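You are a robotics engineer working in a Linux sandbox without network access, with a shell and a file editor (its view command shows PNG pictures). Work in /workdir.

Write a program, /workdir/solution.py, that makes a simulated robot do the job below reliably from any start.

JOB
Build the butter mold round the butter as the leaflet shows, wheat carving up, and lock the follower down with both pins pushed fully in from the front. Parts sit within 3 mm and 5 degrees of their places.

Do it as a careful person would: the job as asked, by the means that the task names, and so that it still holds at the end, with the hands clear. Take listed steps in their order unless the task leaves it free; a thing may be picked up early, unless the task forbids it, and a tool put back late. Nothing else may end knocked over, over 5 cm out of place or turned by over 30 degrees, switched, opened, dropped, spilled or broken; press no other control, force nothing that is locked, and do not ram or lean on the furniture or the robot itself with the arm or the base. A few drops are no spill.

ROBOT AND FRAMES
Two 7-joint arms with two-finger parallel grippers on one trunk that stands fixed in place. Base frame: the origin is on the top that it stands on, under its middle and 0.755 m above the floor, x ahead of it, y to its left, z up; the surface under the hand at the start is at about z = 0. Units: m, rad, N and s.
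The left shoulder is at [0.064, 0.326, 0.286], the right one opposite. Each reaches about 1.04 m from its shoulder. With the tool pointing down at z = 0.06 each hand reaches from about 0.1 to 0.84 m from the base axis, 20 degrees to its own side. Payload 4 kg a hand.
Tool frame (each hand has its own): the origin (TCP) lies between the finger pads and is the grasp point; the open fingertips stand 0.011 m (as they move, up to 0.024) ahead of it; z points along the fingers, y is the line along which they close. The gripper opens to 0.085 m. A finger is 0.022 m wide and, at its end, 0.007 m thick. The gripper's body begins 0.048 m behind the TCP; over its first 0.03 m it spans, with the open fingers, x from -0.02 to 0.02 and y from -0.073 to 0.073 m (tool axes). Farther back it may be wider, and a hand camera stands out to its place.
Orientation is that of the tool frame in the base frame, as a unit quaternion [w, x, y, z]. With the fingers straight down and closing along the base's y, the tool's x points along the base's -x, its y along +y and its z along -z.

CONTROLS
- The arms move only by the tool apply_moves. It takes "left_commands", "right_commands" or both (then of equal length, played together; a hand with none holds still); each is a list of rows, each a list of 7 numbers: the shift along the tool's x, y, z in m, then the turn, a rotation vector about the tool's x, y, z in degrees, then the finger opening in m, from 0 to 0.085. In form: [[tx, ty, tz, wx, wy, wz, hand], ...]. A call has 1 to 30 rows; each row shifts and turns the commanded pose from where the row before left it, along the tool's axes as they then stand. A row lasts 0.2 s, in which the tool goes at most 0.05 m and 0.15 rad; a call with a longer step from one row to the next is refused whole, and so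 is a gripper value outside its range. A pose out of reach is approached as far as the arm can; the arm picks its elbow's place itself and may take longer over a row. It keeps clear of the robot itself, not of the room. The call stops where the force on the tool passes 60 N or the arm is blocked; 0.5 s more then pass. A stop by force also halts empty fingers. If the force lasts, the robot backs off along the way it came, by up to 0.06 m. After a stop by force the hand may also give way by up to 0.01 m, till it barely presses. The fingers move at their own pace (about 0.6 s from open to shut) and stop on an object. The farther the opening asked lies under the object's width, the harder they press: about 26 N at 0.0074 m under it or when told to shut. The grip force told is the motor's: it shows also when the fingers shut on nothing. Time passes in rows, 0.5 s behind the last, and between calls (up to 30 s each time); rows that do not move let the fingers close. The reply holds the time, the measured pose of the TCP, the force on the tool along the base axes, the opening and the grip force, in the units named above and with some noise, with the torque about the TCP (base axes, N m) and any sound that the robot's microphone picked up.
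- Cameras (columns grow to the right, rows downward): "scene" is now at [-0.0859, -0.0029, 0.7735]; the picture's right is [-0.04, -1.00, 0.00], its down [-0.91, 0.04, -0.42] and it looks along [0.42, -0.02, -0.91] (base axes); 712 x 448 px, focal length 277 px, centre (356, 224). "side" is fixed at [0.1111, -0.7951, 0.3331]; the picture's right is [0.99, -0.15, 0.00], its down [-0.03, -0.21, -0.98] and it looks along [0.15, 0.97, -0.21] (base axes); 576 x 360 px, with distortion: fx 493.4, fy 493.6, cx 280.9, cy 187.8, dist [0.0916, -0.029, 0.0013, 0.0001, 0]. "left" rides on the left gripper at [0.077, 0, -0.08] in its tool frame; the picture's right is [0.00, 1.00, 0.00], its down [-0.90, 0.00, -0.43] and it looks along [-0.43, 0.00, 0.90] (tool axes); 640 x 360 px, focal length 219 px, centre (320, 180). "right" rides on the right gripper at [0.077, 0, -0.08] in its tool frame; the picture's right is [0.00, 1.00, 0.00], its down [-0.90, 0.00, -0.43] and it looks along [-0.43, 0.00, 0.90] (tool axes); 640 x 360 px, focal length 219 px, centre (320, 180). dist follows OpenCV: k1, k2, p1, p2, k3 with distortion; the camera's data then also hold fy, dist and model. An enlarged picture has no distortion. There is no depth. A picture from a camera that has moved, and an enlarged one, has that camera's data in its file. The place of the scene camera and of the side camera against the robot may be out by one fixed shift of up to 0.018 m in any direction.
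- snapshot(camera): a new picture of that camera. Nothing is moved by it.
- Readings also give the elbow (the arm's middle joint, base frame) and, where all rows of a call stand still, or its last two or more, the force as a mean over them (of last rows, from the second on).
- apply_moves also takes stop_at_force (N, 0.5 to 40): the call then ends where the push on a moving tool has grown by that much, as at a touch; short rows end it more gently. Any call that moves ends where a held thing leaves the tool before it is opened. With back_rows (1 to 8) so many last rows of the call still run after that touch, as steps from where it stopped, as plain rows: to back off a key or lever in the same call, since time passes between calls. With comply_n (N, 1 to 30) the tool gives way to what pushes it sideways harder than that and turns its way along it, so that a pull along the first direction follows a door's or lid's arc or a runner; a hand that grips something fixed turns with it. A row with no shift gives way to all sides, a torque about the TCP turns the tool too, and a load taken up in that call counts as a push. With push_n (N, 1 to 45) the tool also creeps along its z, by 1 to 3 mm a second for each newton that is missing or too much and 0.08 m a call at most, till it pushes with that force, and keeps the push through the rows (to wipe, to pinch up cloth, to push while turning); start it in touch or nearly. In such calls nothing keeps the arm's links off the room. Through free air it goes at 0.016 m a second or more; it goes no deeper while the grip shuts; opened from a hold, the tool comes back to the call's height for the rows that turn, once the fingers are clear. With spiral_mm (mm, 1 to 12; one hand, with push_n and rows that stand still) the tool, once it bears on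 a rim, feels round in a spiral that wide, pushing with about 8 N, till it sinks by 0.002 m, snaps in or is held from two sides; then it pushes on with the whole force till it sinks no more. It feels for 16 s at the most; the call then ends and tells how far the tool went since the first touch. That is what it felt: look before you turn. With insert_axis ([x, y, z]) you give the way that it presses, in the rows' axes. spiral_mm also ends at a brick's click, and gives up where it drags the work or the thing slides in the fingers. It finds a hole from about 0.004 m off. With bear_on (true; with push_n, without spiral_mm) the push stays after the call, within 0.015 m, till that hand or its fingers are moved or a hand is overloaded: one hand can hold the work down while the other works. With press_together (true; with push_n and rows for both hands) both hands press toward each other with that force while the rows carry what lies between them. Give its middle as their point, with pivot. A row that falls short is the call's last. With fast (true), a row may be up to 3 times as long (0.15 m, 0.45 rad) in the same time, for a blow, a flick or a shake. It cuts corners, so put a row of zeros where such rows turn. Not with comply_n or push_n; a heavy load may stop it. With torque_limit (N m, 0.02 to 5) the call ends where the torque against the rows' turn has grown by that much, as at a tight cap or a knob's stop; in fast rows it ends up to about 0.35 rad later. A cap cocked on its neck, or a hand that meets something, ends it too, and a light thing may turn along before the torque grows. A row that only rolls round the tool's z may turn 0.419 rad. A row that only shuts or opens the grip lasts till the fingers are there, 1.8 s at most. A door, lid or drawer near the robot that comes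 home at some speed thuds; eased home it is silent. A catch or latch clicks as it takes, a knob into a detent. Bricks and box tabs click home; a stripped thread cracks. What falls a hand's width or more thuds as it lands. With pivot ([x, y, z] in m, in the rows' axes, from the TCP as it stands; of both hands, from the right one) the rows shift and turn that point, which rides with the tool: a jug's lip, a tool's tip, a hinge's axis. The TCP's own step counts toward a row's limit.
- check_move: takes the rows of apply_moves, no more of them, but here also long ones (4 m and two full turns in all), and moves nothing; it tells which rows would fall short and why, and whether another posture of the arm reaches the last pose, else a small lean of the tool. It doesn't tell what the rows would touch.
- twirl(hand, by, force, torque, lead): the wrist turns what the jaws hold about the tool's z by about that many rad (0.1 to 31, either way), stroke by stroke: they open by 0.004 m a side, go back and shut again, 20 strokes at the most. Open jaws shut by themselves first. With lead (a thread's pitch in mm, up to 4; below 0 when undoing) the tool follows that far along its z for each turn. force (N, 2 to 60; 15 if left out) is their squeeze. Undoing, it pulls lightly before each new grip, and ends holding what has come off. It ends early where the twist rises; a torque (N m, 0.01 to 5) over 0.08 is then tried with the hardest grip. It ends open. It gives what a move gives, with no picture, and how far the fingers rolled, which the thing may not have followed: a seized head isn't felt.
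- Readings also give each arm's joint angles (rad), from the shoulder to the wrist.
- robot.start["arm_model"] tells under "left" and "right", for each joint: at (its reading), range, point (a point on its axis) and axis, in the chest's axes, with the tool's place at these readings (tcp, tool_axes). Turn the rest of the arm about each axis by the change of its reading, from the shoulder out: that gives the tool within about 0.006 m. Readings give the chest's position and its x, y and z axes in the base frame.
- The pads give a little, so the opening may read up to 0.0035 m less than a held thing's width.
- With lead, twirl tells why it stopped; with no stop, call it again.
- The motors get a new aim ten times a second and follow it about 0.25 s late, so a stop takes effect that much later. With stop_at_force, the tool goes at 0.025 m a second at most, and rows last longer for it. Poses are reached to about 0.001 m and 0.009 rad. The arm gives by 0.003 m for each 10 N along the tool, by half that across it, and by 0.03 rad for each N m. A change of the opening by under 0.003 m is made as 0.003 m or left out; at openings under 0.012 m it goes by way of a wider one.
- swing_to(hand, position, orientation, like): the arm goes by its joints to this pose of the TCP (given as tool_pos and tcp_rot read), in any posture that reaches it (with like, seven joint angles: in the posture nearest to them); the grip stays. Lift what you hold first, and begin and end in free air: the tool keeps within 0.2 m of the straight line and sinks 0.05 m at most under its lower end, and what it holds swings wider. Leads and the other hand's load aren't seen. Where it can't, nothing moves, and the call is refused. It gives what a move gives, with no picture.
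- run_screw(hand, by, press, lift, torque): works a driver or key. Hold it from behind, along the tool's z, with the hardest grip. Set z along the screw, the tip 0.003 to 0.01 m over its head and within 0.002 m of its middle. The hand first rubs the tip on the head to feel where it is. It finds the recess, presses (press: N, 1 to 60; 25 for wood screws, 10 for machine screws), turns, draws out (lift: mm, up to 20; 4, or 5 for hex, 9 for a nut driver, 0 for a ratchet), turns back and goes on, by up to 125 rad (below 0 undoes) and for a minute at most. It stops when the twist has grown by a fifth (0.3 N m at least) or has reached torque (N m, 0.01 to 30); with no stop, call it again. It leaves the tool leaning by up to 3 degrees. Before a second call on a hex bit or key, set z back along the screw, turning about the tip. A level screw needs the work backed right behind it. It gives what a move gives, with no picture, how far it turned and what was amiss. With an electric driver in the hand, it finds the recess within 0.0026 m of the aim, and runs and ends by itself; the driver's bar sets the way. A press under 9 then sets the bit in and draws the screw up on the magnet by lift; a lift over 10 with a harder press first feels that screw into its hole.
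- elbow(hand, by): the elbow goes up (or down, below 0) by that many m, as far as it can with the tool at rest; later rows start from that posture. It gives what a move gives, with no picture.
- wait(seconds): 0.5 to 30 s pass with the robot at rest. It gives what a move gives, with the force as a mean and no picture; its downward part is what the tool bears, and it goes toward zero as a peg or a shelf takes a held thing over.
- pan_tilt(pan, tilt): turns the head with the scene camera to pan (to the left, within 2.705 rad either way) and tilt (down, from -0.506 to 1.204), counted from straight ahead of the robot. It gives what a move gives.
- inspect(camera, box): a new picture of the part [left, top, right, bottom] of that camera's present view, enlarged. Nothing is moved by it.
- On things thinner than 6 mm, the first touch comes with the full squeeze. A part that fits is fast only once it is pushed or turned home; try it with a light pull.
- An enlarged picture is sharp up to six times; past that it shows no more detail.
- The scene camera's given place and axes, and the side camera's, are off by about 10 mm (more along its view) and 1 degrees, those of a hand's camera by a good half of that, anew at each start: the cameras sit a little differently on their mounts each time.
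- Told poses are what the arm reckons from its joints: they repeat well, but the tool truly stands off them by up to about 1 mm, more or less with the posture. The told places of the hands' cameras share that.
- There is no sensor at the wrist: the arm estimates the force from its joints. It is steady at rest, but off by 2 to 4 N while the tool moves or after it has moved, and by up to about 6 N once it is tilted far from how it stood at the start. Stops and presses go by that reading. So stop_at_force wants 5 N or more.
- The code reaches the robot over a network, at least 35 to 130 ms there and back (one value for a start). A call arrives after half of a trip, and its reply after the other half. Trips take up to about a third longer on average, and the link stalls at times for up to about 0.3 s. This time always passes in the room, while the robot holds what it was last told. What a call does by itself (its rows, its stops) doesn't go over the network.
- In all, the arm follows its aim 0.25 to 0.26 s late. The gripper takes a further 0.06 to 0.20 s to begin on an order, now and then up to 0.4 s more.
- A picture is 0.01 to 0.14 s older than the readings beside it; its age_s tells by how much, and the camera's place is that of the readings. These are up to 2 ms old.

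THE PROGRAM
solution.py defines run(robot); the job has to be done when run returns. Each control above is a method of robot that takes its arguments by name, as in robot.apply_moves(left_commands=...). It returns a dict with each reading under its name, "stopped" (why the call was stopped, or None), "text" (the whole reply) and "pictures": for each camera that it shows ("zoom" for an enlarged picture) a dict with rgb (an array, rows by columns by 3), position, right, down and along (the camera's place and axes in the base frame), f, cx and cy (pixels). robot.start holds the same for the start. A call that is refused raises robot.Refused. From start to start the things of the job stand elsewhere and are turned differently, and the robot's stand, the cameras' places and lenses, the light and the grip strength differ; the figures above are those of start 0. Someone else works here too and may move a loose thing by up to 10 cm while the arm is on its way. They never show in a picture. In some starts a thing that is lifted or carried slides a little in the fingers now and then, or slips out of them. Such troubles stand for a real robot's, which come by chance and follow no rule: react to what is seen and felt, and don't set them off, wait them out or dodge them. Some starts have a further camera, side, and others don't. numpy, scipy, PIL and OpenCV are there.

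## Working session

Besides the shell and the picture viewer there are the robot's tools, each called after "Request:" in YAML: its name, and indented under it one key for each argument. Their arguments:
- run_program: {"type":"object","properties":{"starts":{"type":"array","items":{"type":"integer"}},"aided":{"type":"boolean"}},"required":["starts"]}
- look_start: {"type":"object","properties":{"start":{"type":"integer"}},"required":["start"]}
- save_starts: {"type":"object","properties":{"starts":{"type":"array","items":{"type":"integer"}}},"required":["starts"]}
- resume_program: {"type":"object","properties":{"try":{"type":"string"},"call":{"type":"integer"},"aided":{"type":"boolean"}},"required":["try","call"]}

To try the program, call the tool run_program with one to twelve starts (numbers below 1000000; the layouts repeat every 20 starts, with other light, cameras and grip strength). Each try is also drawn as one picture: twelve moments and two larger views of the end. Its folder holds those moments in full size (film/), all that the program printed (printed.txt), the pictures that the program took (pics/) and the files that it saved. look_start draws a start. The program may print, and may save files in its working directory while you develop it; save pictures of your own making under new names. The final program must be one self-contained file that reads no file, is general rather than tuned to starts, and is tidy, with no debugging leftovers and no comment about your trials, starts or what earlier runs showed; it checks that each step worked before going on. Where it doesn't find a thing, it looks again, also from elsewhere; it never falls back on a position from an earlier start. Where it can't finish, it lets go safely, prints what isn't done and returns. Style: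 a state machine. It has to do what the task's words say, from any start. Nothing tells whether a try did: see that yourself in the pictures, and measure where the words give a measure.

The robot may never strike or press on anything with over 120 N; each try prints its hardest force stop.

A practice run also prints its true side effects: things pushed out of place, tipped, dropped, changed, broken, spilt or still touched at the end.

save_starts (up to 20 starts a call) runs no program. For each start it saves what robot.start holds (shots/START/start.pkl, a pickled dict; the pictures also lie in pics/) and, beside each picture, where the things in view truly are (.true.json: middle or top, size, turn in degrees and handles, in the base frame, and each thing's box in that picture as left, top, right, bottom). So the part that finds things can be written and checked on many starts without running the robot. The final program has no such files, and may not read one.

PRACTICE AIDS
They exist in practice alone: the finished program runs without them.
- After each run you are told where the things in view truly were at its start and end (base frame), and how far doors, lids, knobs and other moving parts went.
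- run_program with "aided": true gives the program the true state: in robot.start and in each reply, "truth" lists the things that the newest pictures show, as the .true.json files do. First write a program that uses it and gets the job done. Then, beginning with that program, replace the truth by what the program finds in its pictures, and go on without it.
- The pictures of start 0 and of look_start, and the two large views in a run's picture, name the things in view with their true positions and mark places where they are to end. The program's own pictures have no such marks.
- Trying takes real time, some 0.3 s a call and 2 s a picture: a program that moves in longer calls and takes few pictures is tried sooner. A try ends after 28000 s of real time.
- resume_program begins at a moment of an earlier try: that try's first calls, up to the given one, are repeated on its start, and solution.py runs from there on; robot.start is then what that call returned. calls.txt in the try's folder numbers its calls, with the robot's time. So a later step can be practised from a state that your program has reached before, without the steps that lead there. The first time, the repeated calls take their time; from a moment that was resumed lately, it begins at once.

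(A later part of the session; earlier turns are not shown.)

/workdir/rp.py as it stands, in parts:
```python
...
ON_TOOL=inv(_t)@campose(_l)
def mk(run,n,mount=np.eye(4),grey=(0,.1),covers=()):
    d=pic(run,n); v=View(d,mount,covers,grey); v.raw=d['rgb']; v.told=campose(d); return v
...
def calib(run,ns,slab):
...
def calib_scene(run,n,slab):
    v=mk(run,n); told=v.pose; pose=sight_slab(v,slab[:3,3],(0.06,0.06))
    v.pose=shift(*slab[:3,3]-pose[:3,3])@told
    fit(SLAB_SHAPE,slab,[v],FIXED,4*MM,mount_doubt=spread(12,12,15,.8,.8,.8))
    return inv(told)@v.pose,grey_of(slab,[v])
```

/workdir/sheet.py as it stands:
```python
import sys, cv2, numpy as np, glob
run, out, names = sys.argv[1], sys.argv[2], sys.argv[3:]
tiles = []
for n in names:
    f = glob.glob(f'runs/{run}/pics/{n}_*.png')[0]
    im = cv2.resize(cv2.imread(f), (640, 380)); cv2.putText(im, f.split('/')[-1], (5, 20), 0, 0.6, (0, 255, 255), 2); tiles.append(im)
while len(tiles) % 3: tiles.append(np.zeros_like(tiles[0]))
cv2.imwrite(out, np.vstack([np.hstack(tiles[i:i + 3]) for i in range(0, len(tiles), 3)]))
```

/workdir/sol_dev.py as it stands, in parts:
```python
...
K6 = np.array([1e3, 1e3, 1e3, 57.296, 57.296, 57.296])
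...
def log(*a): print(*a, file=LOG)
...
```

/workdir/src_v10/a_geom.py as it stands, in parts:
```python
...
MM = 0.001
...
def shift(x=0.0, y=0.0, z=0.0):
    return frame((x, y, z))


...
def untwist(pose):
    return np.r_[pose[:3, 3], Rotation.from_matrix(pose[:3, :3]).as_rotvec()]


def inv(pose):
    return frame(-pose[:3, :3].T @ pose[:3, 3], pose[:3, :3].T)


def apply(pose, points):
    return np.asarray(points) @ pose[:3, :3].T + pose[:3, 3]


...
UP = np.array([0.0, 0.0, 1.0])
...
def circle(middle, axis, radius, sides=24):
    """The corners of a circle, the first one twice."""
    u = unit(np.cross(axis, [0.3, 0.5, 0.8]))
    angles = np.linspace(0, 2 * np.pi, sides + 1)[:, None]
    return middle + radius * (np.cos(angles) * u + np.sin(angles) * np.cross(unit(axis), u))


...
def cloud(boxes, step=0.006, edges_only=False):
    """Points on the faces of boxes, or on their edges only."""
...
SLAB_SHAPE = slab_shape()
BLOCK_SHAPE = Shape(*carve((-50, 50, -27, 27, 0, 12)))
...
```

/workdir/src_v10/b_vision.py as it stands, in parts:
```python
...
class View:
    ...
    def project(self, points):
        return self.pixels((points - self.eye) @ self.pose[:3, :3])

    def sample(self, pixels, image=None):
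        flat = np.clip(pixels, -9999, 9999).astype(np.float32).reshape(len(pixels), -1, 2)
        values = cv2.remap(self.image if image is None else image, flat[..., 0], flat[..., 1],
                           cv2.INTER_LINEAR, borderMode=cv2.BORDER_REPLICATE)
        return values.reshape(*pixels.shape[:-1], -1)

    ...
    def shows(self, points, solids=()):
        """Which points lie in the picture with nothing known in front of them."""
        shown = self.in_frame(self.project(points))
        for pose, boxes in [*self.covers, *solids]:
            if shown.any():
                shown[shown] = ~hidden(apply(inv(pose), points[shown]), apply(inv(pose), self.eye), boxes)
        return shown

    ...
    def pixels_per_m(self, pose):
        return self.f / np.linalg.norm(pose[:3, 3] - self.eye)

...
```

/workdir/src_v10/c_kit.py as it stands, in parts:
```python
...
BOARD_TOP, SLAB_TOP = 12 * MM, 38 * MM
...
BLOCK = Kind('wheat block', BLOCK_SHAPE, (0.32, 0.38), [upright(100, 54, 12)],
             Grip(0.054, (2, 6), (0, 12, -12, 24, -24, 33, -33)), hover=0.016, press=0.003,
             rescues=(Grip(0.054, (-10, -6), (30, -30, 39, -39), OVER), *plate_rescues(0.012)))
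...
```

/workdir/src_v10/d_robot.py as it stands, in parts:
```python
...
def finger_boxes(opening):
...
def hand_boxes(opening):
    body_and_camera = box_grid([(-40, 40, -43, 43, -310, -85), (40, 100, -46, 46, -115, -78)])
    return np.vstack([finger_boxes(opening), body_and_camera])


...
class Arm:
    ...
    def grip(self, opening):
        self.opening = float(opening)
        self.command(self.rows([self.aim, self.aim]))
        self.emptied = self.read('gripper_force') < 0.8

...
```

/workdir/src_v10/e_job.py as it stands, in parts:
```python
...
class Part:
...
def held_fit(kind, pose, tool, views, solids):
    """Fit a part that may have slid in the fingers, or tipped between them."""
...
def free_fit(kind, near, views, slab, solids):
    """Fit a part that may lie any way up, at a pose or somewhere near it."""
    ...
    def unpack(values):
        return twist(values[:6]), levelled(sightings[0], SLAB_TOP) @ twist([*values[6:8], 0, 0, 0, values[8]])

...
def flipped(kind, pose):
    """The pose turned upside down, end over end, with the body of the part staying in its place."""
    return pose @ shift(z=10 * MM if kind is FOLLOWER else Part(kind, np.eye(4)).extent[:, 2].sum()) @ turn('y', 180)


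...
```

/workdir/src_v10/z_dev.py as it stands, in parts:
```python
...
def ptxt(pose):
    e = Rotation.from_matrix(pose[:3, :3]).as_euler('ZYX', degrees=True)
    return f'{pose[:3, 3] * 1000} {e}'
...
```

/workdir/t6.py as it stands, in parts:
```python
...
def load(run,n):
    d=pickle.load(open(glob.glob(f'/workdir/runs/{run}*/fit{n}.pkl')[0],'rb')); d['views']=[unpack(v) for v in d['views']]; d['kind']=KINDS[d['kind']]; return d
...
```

View /workdir/runs/067_start913/film.png

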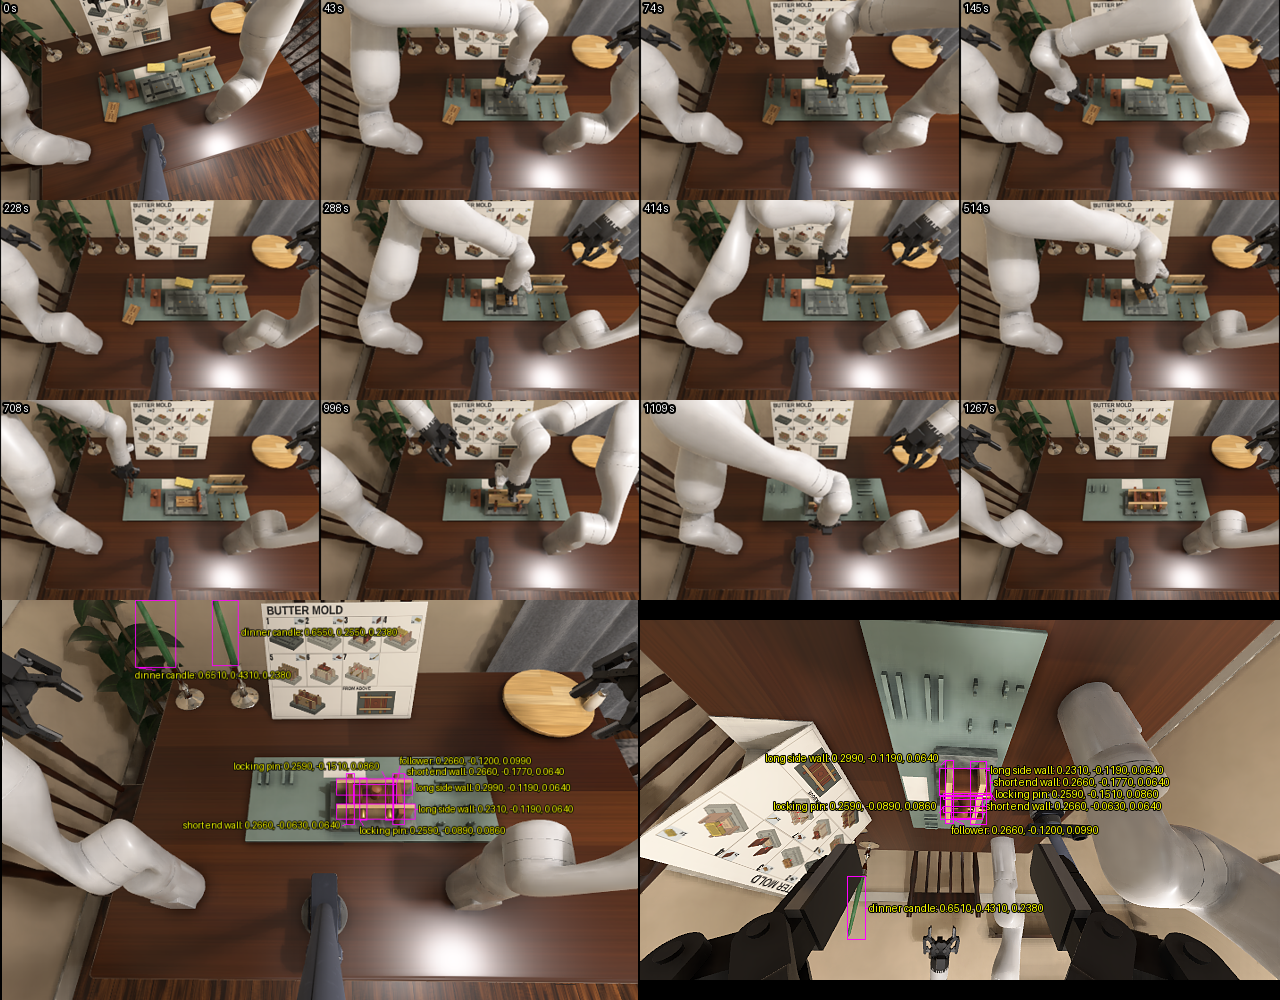

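```bash
cd /workdir && python3 sheet.py 067_start913 v/s.png 056 059 071 074 078 081 094 097 100 110 126 135 && python3 sheet.py 067_start913 v/s2.png 167 186 202 216 218 235 268 284 294 316 369 377
```

```text
(no output)
```

View /workdir/v/s.png

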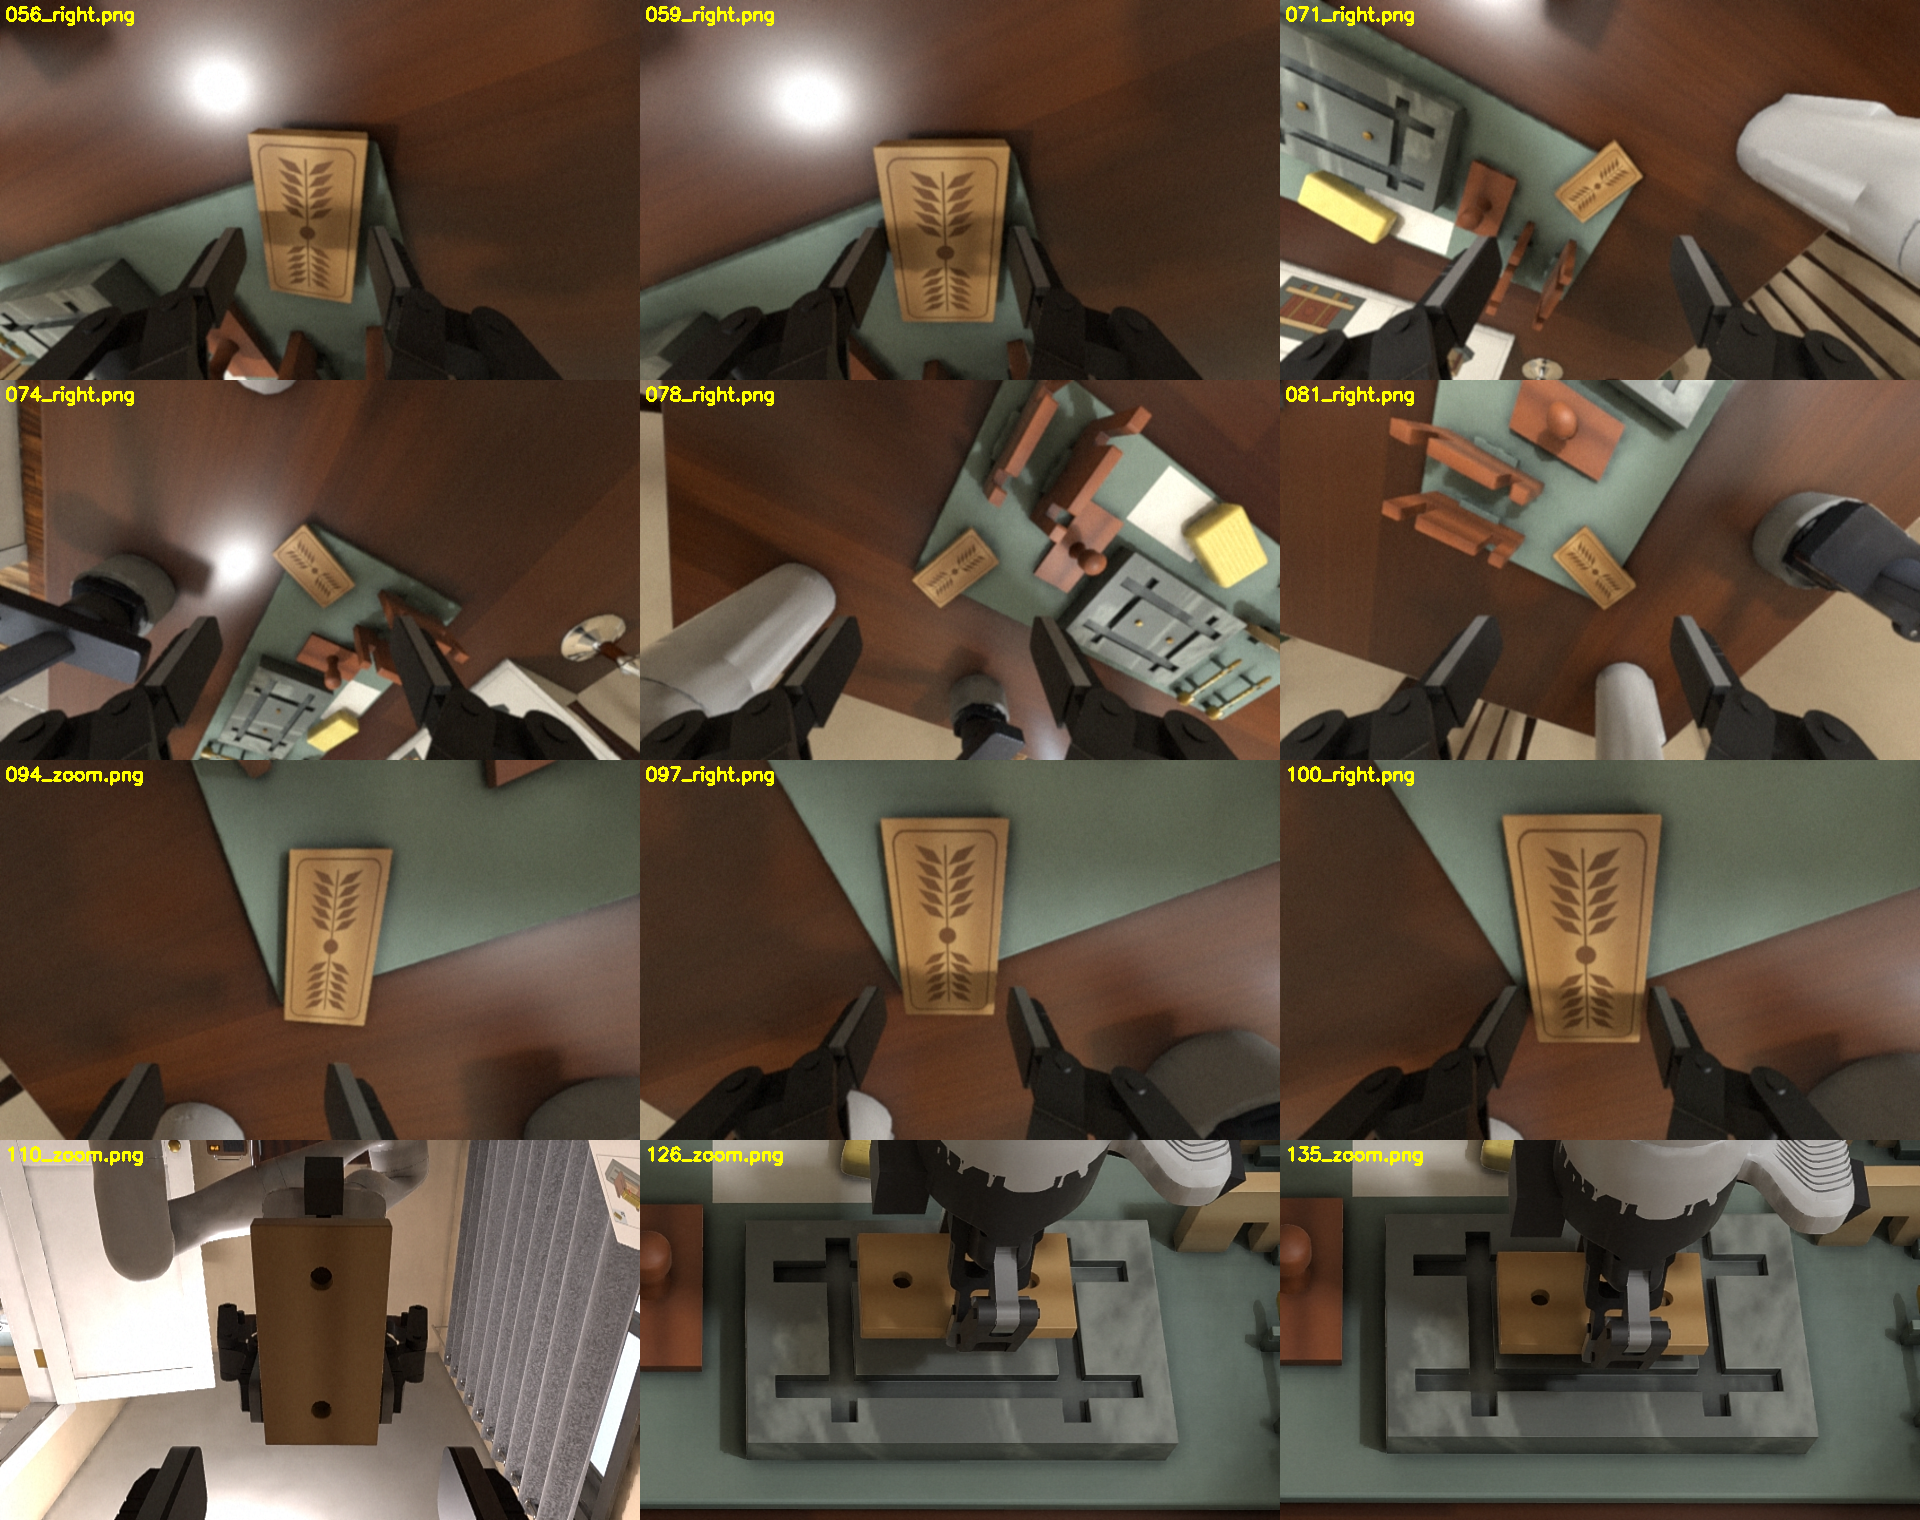

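View /workdir/v/s2.png

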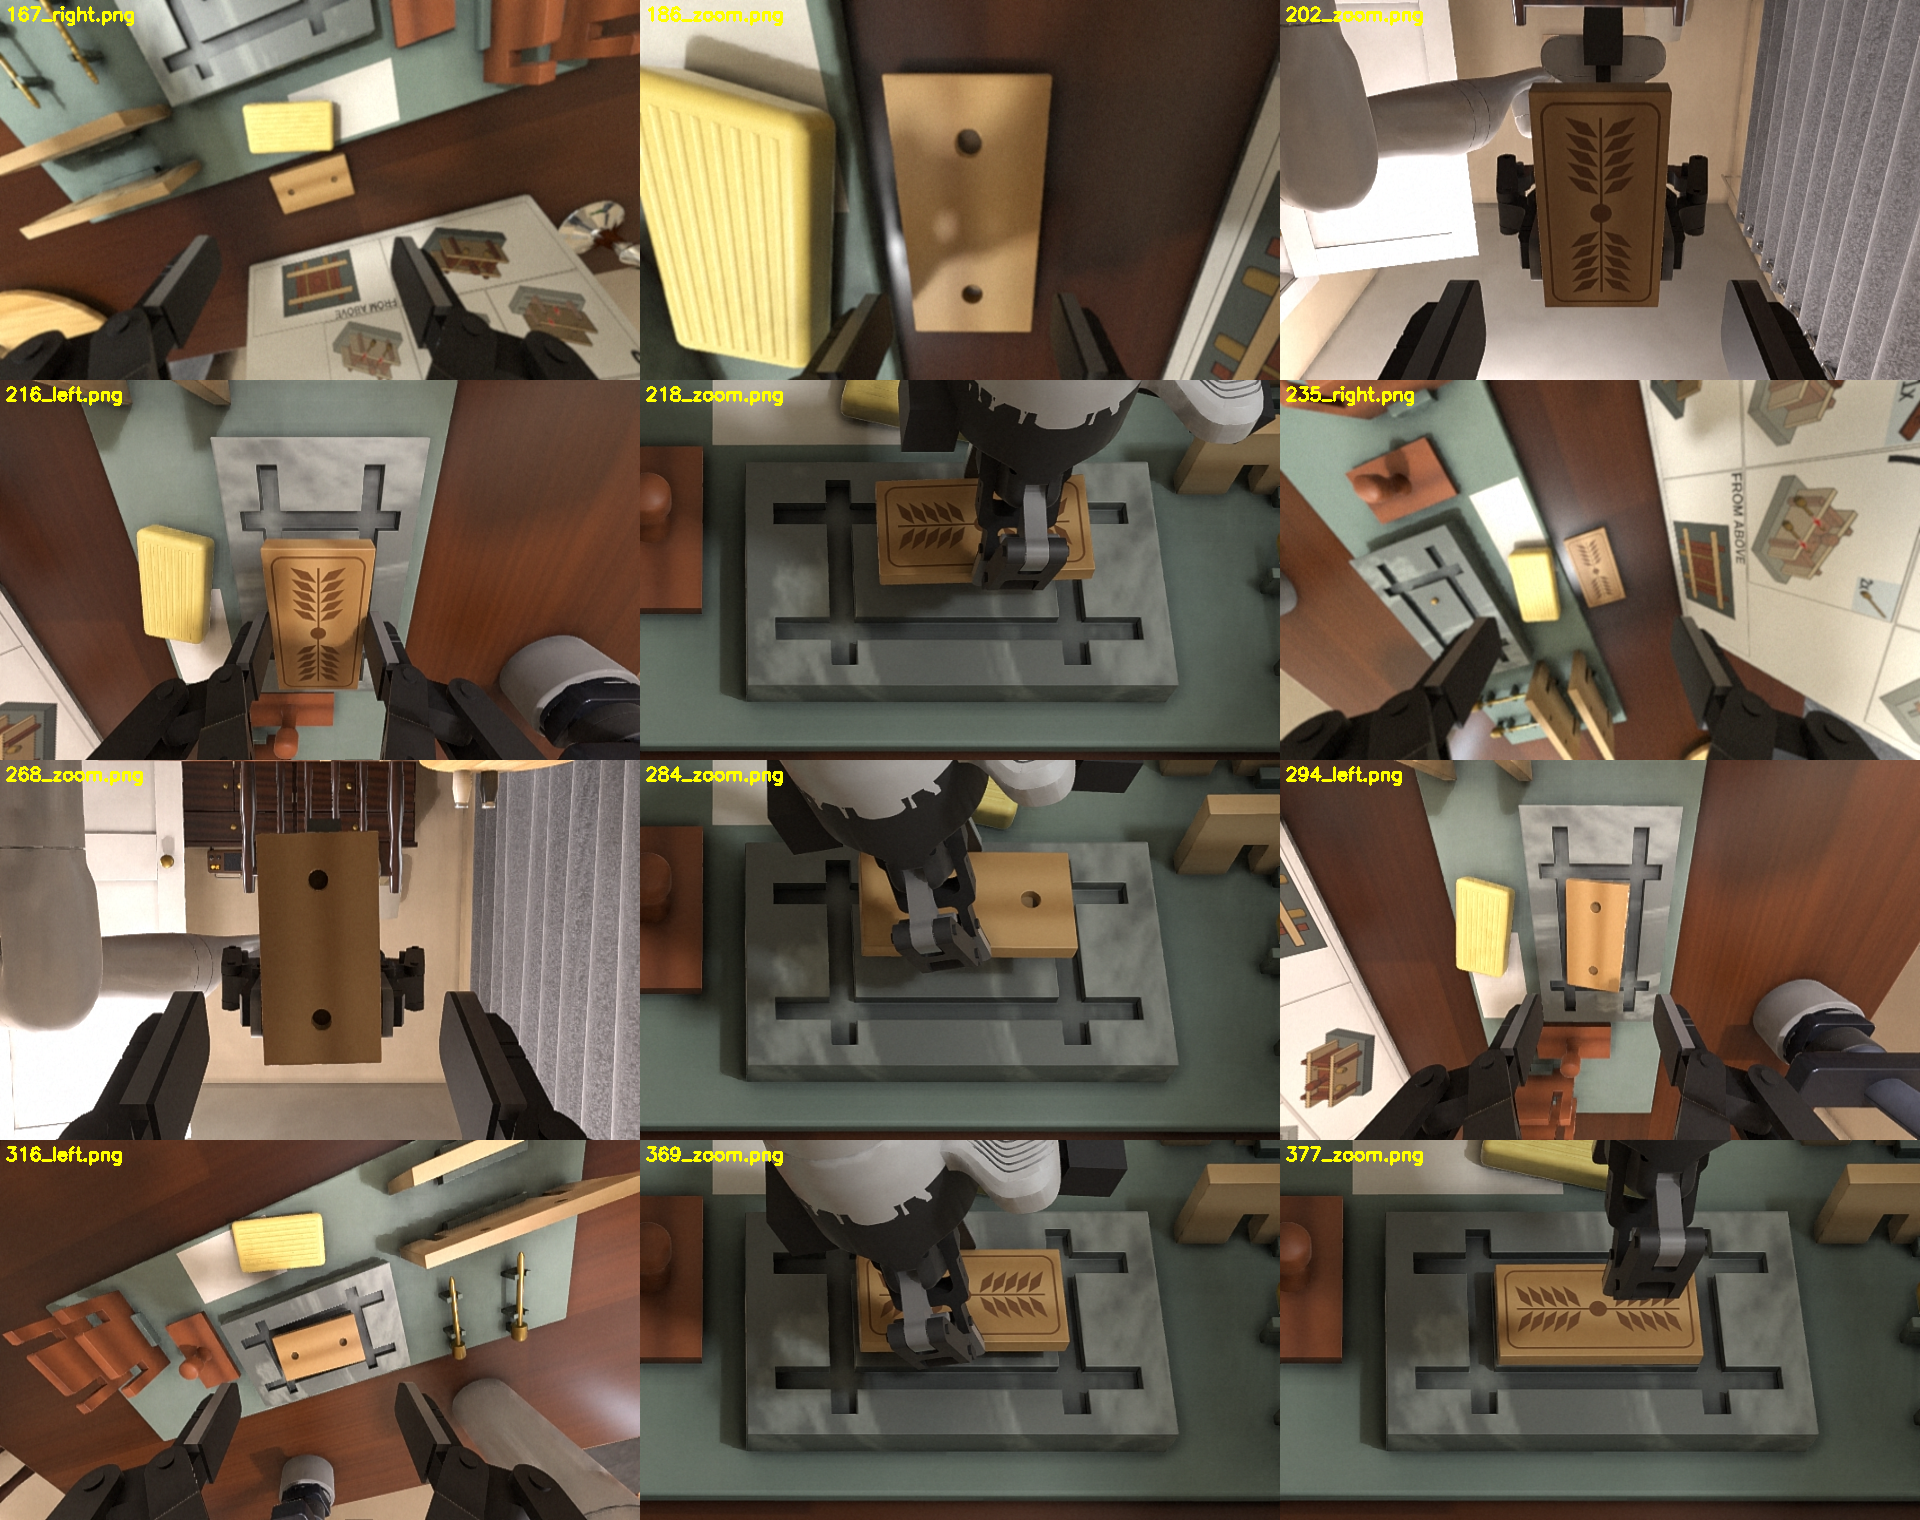

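```bash
cd /workdir && ls runs/067_start913/pics/*.png | xargs -n1 basename | sed 's/.png//' | tr '\n' ' ' | cut -c1-260; cat t6.py | head -30; sed -n 1,140p src/b_vision.py
```

```text
000_left 000_right 000_scene 000_side 002_scene 008_zoom 011_left 014_left 016_left 019_left 021_left 024_left 028_right 032_right 034_right 037_right 040_right 043_right 046_zoom 047_zoom 053_zoom 056_right 059_right 071_right 074_right 078_right 081_right 08
import pickle,glob,json,sys,time
for f in ('a_geom','b_vision','c_kit','d_robot','e_job'): exec(compile(open(f'/workdir/src/{f}.py').read(),f,'exec'))
from mont import mont
np.set_printoptions(precision=2,suppress=True,linewidth=200)
K6=np.array([1e3,1e3,1e3,57.296,57.296,57.296])
KINDS={k.name:k for k in (SLAB,BLOCK,SHORT,LONG,BUTTER,FOLLOWER,PIN)}
def unpack(d):
    rgb=cv2.imdecode(d['png'],1); P=d['pose']
    v=View(dict(rgb=rgb,position=P[:3,3],right=P[:3,0],down=P[:3,1],along=P[:3,2],f=d['f'],cx=d['centre'][0]+.5,cy=d['centre'][1]+.5),covers=d['covers'],grey=d['grey']); v.raw=rgb
    return v
def load(run,n):
    d=pickle.load(open(glob.glob(f'/workdir/runs/{run}*/fit{n}.pkl')[0],'rb')); d['views']=[unpack(v) for v in d['views']]; d['kind']=KINDS[d['kind']]; return d
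def draw(view,items,k=1,gain=1.2,solids=(),crop=None):
    im=cv2.resize(np.clip(view.raw[...,::-1].astype(float)*gain,0,255).astype(np.uint8),None,fx=k,fy=k,interpolation=cv2.INTER_CUBIC)
    for i,(shape,T) in enumerate(items):
        P,_,_=view.outline(shape,T,solids)
        for u in view.project(apply(T,P)): cv2.circle(im,tuple(np.round((u+0.5)*k-0.5).astype(int).tolist()),1 if k>1 else 0,[(0,255,0),(255,0,255),(255,255,0)][i%3],-1)
    return im
def ptxt(pose):
    e = Rotation.from_matrix(pose[:3, :3]).as_euler('ZYX', degrees=True)
    return f'{pose[:3, 3] * 1000} {e}'
def show(run,ns,name,k=1):
    ims=[]
    for n in ns:
        d=load(run,n)
        for v in d['views']: ims.append(draw(v,[(d['kind'].shape,d['pose'])],k,solids=d['solids']))
    H=max(i.shape[0] for i in ims); W=max(i.shape[1] for i in ims); c=2 if len(ims)>1 else 1; r=(len(ims)+c-1)//c
    out=np.zeros((r*H,c*W,3),np.uint8)
    for i,im in enumerate(ims): out[i//c*H:i//c*H+im.shape[0],i%c*W:i%c*W+im.shape[1]]=im
    cv2.imwrite(f'/workdir/v/{name}.png',out)


# ---------------------------------------------------------------- pictures

# Brightness and two colour differences; the latter weigh more, as shadows and gloss barely change them.
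OPPONENT = np.array([[0.4, 0.4, 0.4], [2, -2, 0], [0, 2, -2]], np.float32).T


def tint_of(colours):
    """A colour without its brightness: log of red over green, and of green over blue."""
    return -np.diff(np.log(colours + 0.02), axis=-1)


class View:
    """A picture with its camera's pose; `mount` corrects the told pose, in the camera's axes."""

    def __init__(self, picture, mount=np.eye(4), covers=(), grey=(0.0, 0.0)):
        axes = np.stack([picture['right'], picture['down'], picture['along']], 1)
        self.pose = frame(picture['position'], Rotation.from_matrix(axes).as_matrix()) @ mount
        self.f, self.centre = picture['f'], np.array([picture['cx'], picture['cy']]) - 0.5
        self.image = cv2.GaussianBlur(picture['rgb'].astype(np.float32) / 255, (0, 0), 0.7)
        self.covers, self.grey = list(covers), grey

    @property
    def eye(self):
        return self.pose[:3, 3]

    def pixels(self, local):
        return self.centre + self.f * local[..., :2] / np.maximum(local[..., 2:], 1e-4)

    def project(self, points):
        return self.pixels((points - self.eye) @ self.pose[:3, :3])

    def sample(self, pixels, image=None):
        flat = np.clip(pixels, -9999, 9999).astype(np.float32).reshape(len(pixels), -1, 2)
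        values = cv2.remap(self.image if image is None else image, flat[..., 0], flat[..., 1],
                           cv2.INTER_LINEAR, borderMode=cv2.BORDER_REPLICATE)
        return values.reshape(*pixels.shape[:-1], -1)

    def in_frame(self, pixels):
        return ((pixels > 3) & (pixels < np.array(self.image.shape[1::-1]) - 4)).all(-1)

    def shows(self, points, solids=()):
        """Which points lie in the picture with nothing known in front of them."""
        shown = self.in_frame(self.project(points))
        for pose, boxes in [*self.covers, *solids]:
            if shown.any():
                shown[shown] = ~hidden(apply(inv(pose), points[shown]), apply(inv(pose), self.eye), boxes)
        return shown

    def outline(self, shape, pose, solids=()):
        """The shape's edge points that should show: their places, directions and normals in the picture."""
        points, ways = shape.outline(apply(inv(pose), self.eye))
        shown = self.shows(apply(pose, points), solids)
        points, ways = points[shown], ways[shown]
        along = unit(self.project(apply(pose, points + 1e-4 * ways)) - self.project(apply(pose, points)))
        return points, ways, along[:, ::-1] * [1, -1]

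    def pixels_per_m(self, pose):
        return self.f / np.linalg.norm(pose[:3, 3] - self.eye)

    def likeness(self, colours, tint):
        """How well colours match a tint (0 to 1), allowing for the camera's cast, for shades and for glare."""
        if tint is None:
            return np.ones(colours.shape[:-1])
        seen = tint_of(colours) - self.grey
        palest = np.interp(colours.mean(-1), (0.4, 0.55), (0.6, 0.19 / np.linalg.norm(tint)))
        depth = np.clip(seen @ tint / np.dot(tint, tint), palest, 1.5)
        return np.exp(-0.5 * (((seen - depth[..., None] * tint) / 0.08) ** 2).sum(-1))

    def yellows(self, tint):
        """A copy that only shows, in that tint, where the picture is yellow: brass without its gloss."""
        red, green, blue = np.moveaxis(self.image * np.exp([-self.grey[0], 0, self.grey[1]]), -1, 0)
        yellow = (green - blue - 0.45 * np.maximum(red - green, 0)) / (0.05 + np.minimum(green, 0.25)) / 0.45
        yellow = cv2.morphologyEx(np.clip(yellow, 0, 1), cv2.MORPH_CLOSE, np.ones((5, 5)))
        view = copy.copy(self)
        view.image = (0.3 + yellow[..., None] * (0.6 * np.exp([tint[0], 0, -tint[1]]) - 0.3)).astype(np.float32)
        view.grey = (0.0, 0.0)
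        return view

    def nearest_edges(self, pixels, normals, reach):
        """Look for an edge along each normal: how far off it lies, and how clear it is (0 to 1)."""
        offsets = np.arange(-np.ceil(reach) - 2, np.ceil(reach) + 3)
        across = offsets[:, None, None] * normals[:, None, None]
        along = np.arange(-2, 3)[:, None] * (normals[:, ::-1] * [1, -1])[:, None, None]
        profile = self.sample(pixels[:, None, None] + across + along).mean(2)
        slope = np.linalg.norm((profile[:, 2:] - profile[:, :-2]) @ OPPONENT, axis=-1) / 2
        contrast = (slope / (0.1 + profile[:, 1:-1].mean(-1)))[:, 1:-1]
        before, peak, after = slope[:, :-2], slope[:, 1:-1], slope[:, 2:]
        places = offsets[2:-2] + 0.5 * (before - after) / np.minimum(before - 2 * peak + after, -1e-9)
        merit = ((peak > before) & (peak >= after) & (contrast > 0.012)) * np.sqrt(contrast)
        merit *= np.exp(-0.5 * np.minimum((places / (0.6 * reach)) ** 2, 50))
        best = np.arange(len(pixels)), merit.argmax(1)
        return np.clip(places[best], -reach - 1, reach + 1), (merit[best] > 0) * np.minimum(contrast[best] / 0.05, 1)


def fit(shape, pose, views, doubt, reach, solids=(), mount_doubt=np.zeros(6)):
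    """Move a shape onto the edges in the pictures, from up to `reach` (m) away.

    `doubt` and `mount_doubt` say how far the shape, and the views' common camera on its mount,
    may be off. Gives the shape's pose and corrects the views.
    """
    scale = np.r_[doubt, mount_doubt]
    free = np.flatnonzero(scale)
    cameras, state = [view.pose for view in views], np.zeros(12)

    def placed(values):
        return pose @ twist(values[:6] * scale[:6]), twist(values[6:] * scale[6:])

    for width in np.geomspace(reach, 0.8 * MM, 6):
        current, matches = placed(state)[0], []
        for view, camera in zip(views, cameras):
            points, _, normals = view.outline(shape, current, solids)
            if len(points) > 4:
                span = np.clip(width * view.pixels_per_m(current), 2.5, 40)
                pixels = view.project(apply(current, points))
                offsets, clear = view.nearest_edges(pixels, normals, span)
                matches.append((view, inv(camera), points, normals, pixels + offsets[:, None] * normals, clear, span))
        if not matches:
            break
        clear = np.concatenate([match[5] for match in matches])
        spans = np.concatenate([np.full(len(match[2]), match[6]) for match in matches])

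        def misses(values):
            thing, mount = placed(values)
            return np.concatenate([
                ((found - view.pixels(apply(inv(mount) @ camera @ thing, points))) * normals).sum(1)
                for view, camera, points, normals, found, _, _ in matches])

        miss = misses(state)
        slopes = np.stack([(miss - misses(state + 1e-3 * np.eye(12)[k])) / 1e-3 for k in free], 1)
        for softness in (0.6, 0.4, 0.25, 0.2, 0.2):
            weights = clear / (1 + (miss / (softness * spans)) ** 2) ** 2 / (0.5 * spans) ** 2
            step = np.linalg.solve(slopes.T @ (slopes * weights[:, None]) + np.eye(len(free)),
                                   slopes.T @ (weights * miss) - state[free])
            state[free] += step
            miss = miss - slopes @ step
        for view, camera in zip(views, cameras):
            view.pose = camera @ placed(state)[1]
    return placed(state)[0]
```

```bash
cd /workdir && cat > rp9.py <<'EOF'
from rp import *
run='067_start913'
slab=shift(.265,-.12,SLAB_TOP)
R=calib(run,[28,32,34,37,40,43],slab); L=calib(run,[11,14,16,19,21,24],slab); S=calib_scene(run,46,R[2])
pickle.dump((L,R,S),open('v/cal913.pkl','wb'))
print(untwist(R[0])*K6,untwist(L[0])*K6,ptxt(R[2]))
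slab=R[2]; solids=[(slab,SLAB_SHAPE.bulk)]
cases=[]
for ns,cam,near in (([71,74,78,81],R,(.205,.154)),([167,170,173,176],R,(.46,-.12)),([232,235,238,241],R,(.46,-.12)),([310,313,316,319],L,(.265,-.12))):
    views=[mk(run,n,cam[0],cam[1]) for n in ns]
    for v in views: v.covers=[(v.told@inv(ON_TOOL),finger_boxes(0.085))]
    sure,pose=free_fit(BLOCK,shift(*near,0.012),views,slab,solids)
    print(ns,round(sure,2),ptxt(pose))
    up=pose if pose[2,2]>0 else flipped(BLOCK,pose)
    cases.append((ns,up))
pickle.dump(cases,open('v/cases913.pkl','wb'))
EOF
python3 rp9.py
```

```text
[ 7.29  1.15  7.08 -0.38 -0.09 -0.11] [ 0.78 -1.51 -5.03  0.78  0.16 -0.03] [ 265.53 -118.96   38.  ] [0.06 0.   0.  ]
[71, 74, 78, 81] 0.79 [205.78 154.05  26.18] [158.63  -0.21 170.88]
[167, 170, 173, 176] 0.72 [ 466.39 -117.97   13.11] [-89.71  -0.31 177.47]
[232, 235, 238, 241] 0.72 [ 467.32 -128.15   13.47] [-90.08  -0.4  177.16]
[310, 313, 316, 319] 0.87 [ 271.76 -120.4    55.29] [  87.46    0.29 -167.72]
```

```bash
cd /workdir && cat > rp10.py <<'EOF'
from rp import *
run='067_start913'
L,R,S=pickle.load(open('v/cal913.pkl','rb')); cases=pickle.load(open('v/cases913.pkl','rb'))
rows=[]
for (ns,pose),cam in zip(cases,(R,R,R,L)):
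    row=[]
    for n in ns:
        v=mk(run,n,cam[0],cam[1])
        face = apply(pose, np.stack(np.meshgrid(np.arange(-58, 59), np.arange(-32, 33), [12]), -1)[:, :, 0] * MM)
        im=v.sample(v.project(face)); row.append(cv2.resize((im[...,::-1]*255).astype(np.uint8),None,fx=3,fy=3))
        f2=face[15:-15,20:-20]
        light = np.log(v.sample(v.project(f2)).mean(-1) + 0.02).astype(np.float32)
        dark = cv2.morphologyEx(light, cv2.MORPH_BLACKHAT, np.ones((1, 9)))
        print(n,round(v.pixels_per_m(pose)/1e3,2),[round(float((dark>t).mean()),2) for t in (.03,.05,.07,.1)])
    rows.append(np.hstack(row))
cv2.imwrite('v/s.png',np.vstack(rows))
EOF
python3 rp10.py
```

```text
71 0.77 [0.27, 0.17, 0.1, 0.05]
74 0.76 [0.23, 0.13, 0.07, 0.03]
78 0.76 [0.24, 0.14, 0.09, 0.04]
81 0.76 [0.22, 0.14, 0.08, 0.04]
167 0.73 [0.07, 0.06, 0.05, 0.04]
170 0.73 [0.07, 0.06, 0.05, 0.05]
173 0.73 [0.07, 0.06, 0.06, 0.05]
176 0.73 [0.07, 0.06, 0.05, 0.05]
232 0.73 [0.25, 0.14, 0.07, 0.03]
235 0.73 [0.17, 0.1, 0.05, 0.02]
238 0.73 [0.22, 0.12, 0.05, 0.02]
241 0.74 [0.24, 0.14, 0.07, 0.03]
310 0.8 [0.07, 0.06, 0.06, 0.05]
313 0.8 [0.06, 0.05, 0.05, 0.05]
316 0.8 [0.06, 0.06, 0.06, 0.05]
319 0.8 [0.06, 0.06, 0.06, 0.06]
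```

View /workdir/v/s.png

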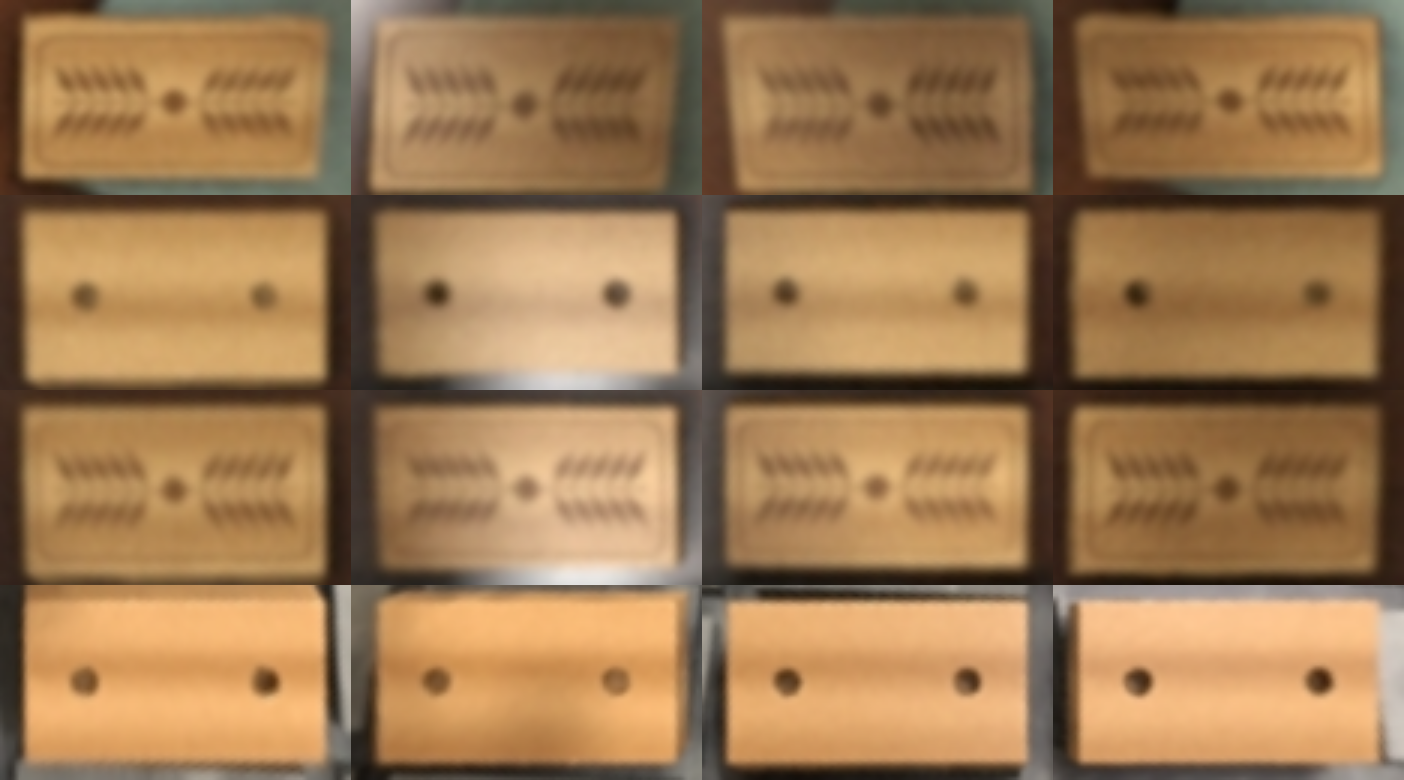

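```bash
cd /workdir && grep -n "def circle" -A8 src/a_geom.py; cat > rp11.py <<'EOF'
from rp import *
def darkness(view, pose, x, solids):
    spot, ring = (apply(pose, circle(np.array([x, 0, 12]) * MM, UP, radius * MM, 12)) for radius in (2, 7.5))
    if not view.shows(np.vstack([spot, ring]), solids).all(): return np.nan
    spot, ring = (np.log(view.sample(view.project(points)).mean() + 0.02) for points in (spot, ring))
    return ring - spot
out=[]
for f in sorted(glob.glob('/workdir/runs/*/fit*.pkl')):
    try: d=pickle.load(open(f,'rb'))
    except Exception: continue
    if d.get('kind')!='wheat block' or 'views' not in d: continue
    try: views=[unpack(v) for v in d['views']]
    except Exception: continue
    pose=d['pose'] if d['pose'][2,2]>0 else flipped(BLOCK,d['pose'])
    if pose[2,2]<.9: continue
    t=d.get('truth'); tilt=t[0]['tilt'] if t else None
    if t and np.linalg.norm(apply(pose,[0,0,.006])-t[0]['centre'])>.006: continue
    for v in views:
        so=[*d['solids'],(pose,BLOCK_SHAPE.boxes)]
        out.append((f.split('runs/')[1],tilt,v.pixels_per_m(pose)/1e3,*[darkness(v,pose,x,so) for x in (0,30,-30)]))
pickle.dump(out,open('v/dark.pkl','wb')); print(len(out))
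L,R,S=pickle.load(open('v/cal913.pkl','rb')); cases=pickle.load(open('v/cases913.pkl','rb'))
for (ns,pose),cam in zip(cases,(R,R,R,L)):
    for n in ns: print(n,np.array([darkness(mk('067_start913',n,cam[0],cam[1]),pose,x,()) for x in (0,30,-30)]))
EOF
time python3 rp11.py
```

```text
119:def circle(middle, axis, radius, sides=24):
120-    """The corners of a circle, the first one twice."""
121-    u = unit(np.cross(axis, [0.3, 0.5, 0.8]))
122-    angles = np.linspace(0, 2 * np.pi, sides + 1)[:, None]
123-    return middle + radius * (np.cos(angles) * u + np.sin(angles) * np.cross(unit(axis), u))
124-
125-
126-def chain(corners):
127-    """The edges from each corner to the next."""
1330
71 [ 0.39 -0.12 -0.11]
74 [ 0.26 -0.07 -0.06]
78 [ 0.27 -0.08 -0.05]
81 [ 0.4  -0.14 -0.08]
167 [-0.    0.35  0.46]
170 [-0.01  0.69  0.84]
173 [0.02 0.51 0.66]
176 [0.01 0.47 0.75]
232 [ 0.41 -0.14 -0.12]
235 [ 0.35 -0.12 -0.16]
238 [ 0.39 -0.14 -0.15]
241 [ 0.46 -0.14 -0.17]
310 [0.02 0.88 0.61]
313 [0.01 0.39 0.57]
316 [0.02 0.79 0.8 ]
319 [0.02 1.07 0.9 ]
real	0m34.946s
user	0m15.384s
sys	0m3.546s
```

```bash
cd /workdir && cat > rp12.py <<'EOF'
import pickle, numpy as np, warnings
warnings.simplefilter('ignore')
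out=pickle.load(open('v/dark.pkl','rb'))
up=np.array([o[2:] for o in out if o[1] is not None and o[1]<40]); dn=np.array([o[2:] for o in out if o[1] is not None and o[1]>140]); un=[o for o in out if o[1] is None]
for n,a in (('up',up),('down',dn)):
    print(n,len(a))
    for i,m in ((1,'centre'),(2,'h+'),(3,'h-')): print('  ',m,np.isnan(a[:,i]).sum(),np.nanpercentile(a[:,i],[0,1,5,50,95,99,100]).round(2))
    s=np.nanmax(np.c_[a[:,2:],np.zeros(len(a))],1)-np.nan_to_num(a[:,1]); print('  score',np.percentile(s,[0,1,5,50,95,99,100]).round(2))
for o in out:
    s=np.nanmax([*o[4:],0])-np.nan_to_num(o[3])
    if (o[1] is not None and ((o[1]<40 and s>0.03) or (o[1]>140 and s<.25))) or (o[1] is None and s>0.03): print(o[0],o[1],np.round(o[2:],2))
EOF
python3 rp12.py | head -70
```

```text
up 1300
   centre 96 [-0.18  0.1   0.34  0.42  0.56  0.63  0.68]
   h+ 212 [-0.66 -0.41 -0.37 -0.26 -0.14 -0.05  0.12]
   h- 70 [-0.39 -0.36 -0.34 -0.24 -0.16 -0.08  0.2 ]
  score [-0.68 -0.63 -0.56 -0.42  0.    0.    0.22]
down 27
   centre 1 [-0.01 -0.01 -0.01  0.01  0.03  0.07  0.09]
   h+ 2 [0.   0.08 0.34 0.61 1.25 1.31 1.33]
   h- 1 [0.08 0.14 0.32 0.64 1.27 1.65 1.77]
  score [-0.    0.08  0.33  0.63  1.29  1.64  1.77]
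024_start24/fit164.pkl 0 [ 1.63 -0.18 -0.    0.04]
024_start32/fit58.pkl 12 [ 0.6   0.03 -0.22  0.2 ]
031_start6/fit2.pkl 0 [ 1.31 -0.04 -0.2  -0.14]
031_start6/fit2.pkl 0 [ 2.12 -0.05 -0.22 -0.13]
031_start6/fit3.pkl 0 [ 1.72 -0.1  -0.2  -0.13]
036_start9/fit5.pkl 165 [1.5  0.09 0.   0.08]
052_start610/fit5.pkl 0 [ 1.61 -0.11  0.06  0.01]
```

```bash
cd /workdir && cat > rp13.py <<'EOF'
from rp import *
run='067_start913'
L,R,S=pickle.load(open('v/cal913.pkl','rb')); slab=L[2]; solids=[(slab,SLAB_SHAPE.bulk)]
for ns in ((124,125,126),(216,217,218),(282,283,284),(362,363,364)):
    views=[mk(run,n,c[0],c[1]) for n,c in zip(ns,(L,R,S))]
    tool=views[0].told@inv(ON_TOOL)
    views[0].covers=[(tool,finger_boxes(.054))]
    for v in views[1:]: v.covers=[(tool,hand_boxes(.054))]
    best=[]
    for off in (0,12,-12,24,-24,33,-33):
      for lean in (0,20,-20,35,-35):
        g=tool@inv(BLOCK.grip.hold(off,2,lean))
        if g[2,2]<.97: continue
        best.append((*held_fit(BLOCK,g,tool,views,solids),off,lean))
    best.sort(key=lambda b:-b[0])
    for s,p,off,lean in best[:3]:
        hold=inv(p)@tool
        low=apply(hold,cloud(hand_boxes(BLOCK.grip.opening),.008))[:,2].min()
        print(ns,round(s,2),off,lean,ptxt(p),'hold',ptxt(hold),'lowest',round(low*1e3,1))
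EOF
python3 rp13.py
```

```text
(124, 125, 126) 0.87 0 0 [ 266.12 -117.17   82.  ] [89.86 -0.14 -0.32] hold [ 0.21 -1.41 23.57] [-179.78   -0.26  179.71] lowest 5.7
(124, 125, 126) 0.51 12 0 [ 266.46 -131.36  110.41] [90.92 84.95  0.78] hold [ 6.07 -0.99 13.85] [179.25  84.83 179.35] lowest -78.8
(124, 125, 126) 0.48 -12 0 [ 265.93 -104.52   81.54] [90.22  1.31 -0.01] hold [-13.06  -1.43  23.75] [ 179.85    1.19 -179.99] lowest 5.9
(216, 217, 218) 0.66 33 0 [ 268.16 -143.93  129.77] [111.79  88.42  21.8 ] hold [24.68 -1.26 14.25] [175.89  88.39 176.3 ] lowest -83.6
(216, 217, 218) 0.63 24 0 [ 268.02 -143.65  118.56] [105.34  88.28  15.34] hold [13.52 -1.25 14.2 ] [176.05  88.2  176.33] lowest -83.4
(216, 217, 218) 0.58 -12 0 [ 269.7  -120.03   70.08] [89.86  3.7   0.5 ] hold [-11.29   0.81  34.71] [-179.94    3.56 -179.67] lowest 16.2
(282, 283, 284) 0.87 0 20 [ 267.8  -117.76   82.29] [89.45 -0.7  -0.58] hold [ 8.1 -1.7 25.8] [-179.18  -20.55  179.45] lowest 5.1
(282, 283, 284) 0.49 12 20 [ 267.79 -133.1    82.38] [89.82  0.21 -0.84] hold [23.01 -1.84 25.88] [-179.48  -19.64  179.18] lowest 5.0
(282, 283, 284) 0.44 -12 20 [ 267.96 -104.97   82.4 ] [89.72  0.21 -0.53] hold [-5.12 -1.62 25.77] [-179.48  -19.64  179.51] lowest 5.1
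(362, 363, 364) 0.89 0 20 [ 268.37 -118.58   82.21] [89.4  -0.32 -0.59] hold [ 8.11 -1.6  26.29] [-179.52  -20.35  179.56] lowest 5.6
(362, 363, 364) 0.63 -12 20 [ 268.51 -101.98   82.17] [89.64  1.14 -0.3 ] hold [-9.17 -1.46 26.21] [-179.88  -18.9   179.88] lowest 5.9
(362, 363, 364) 0.54 -33 20 [270.02 -86.47 113.88] [ 90.07 -56.63  -0.37] hold [-17.73   0.16  17.25] [ 179.89  -76.67 -179.93] lowest -2.1
```

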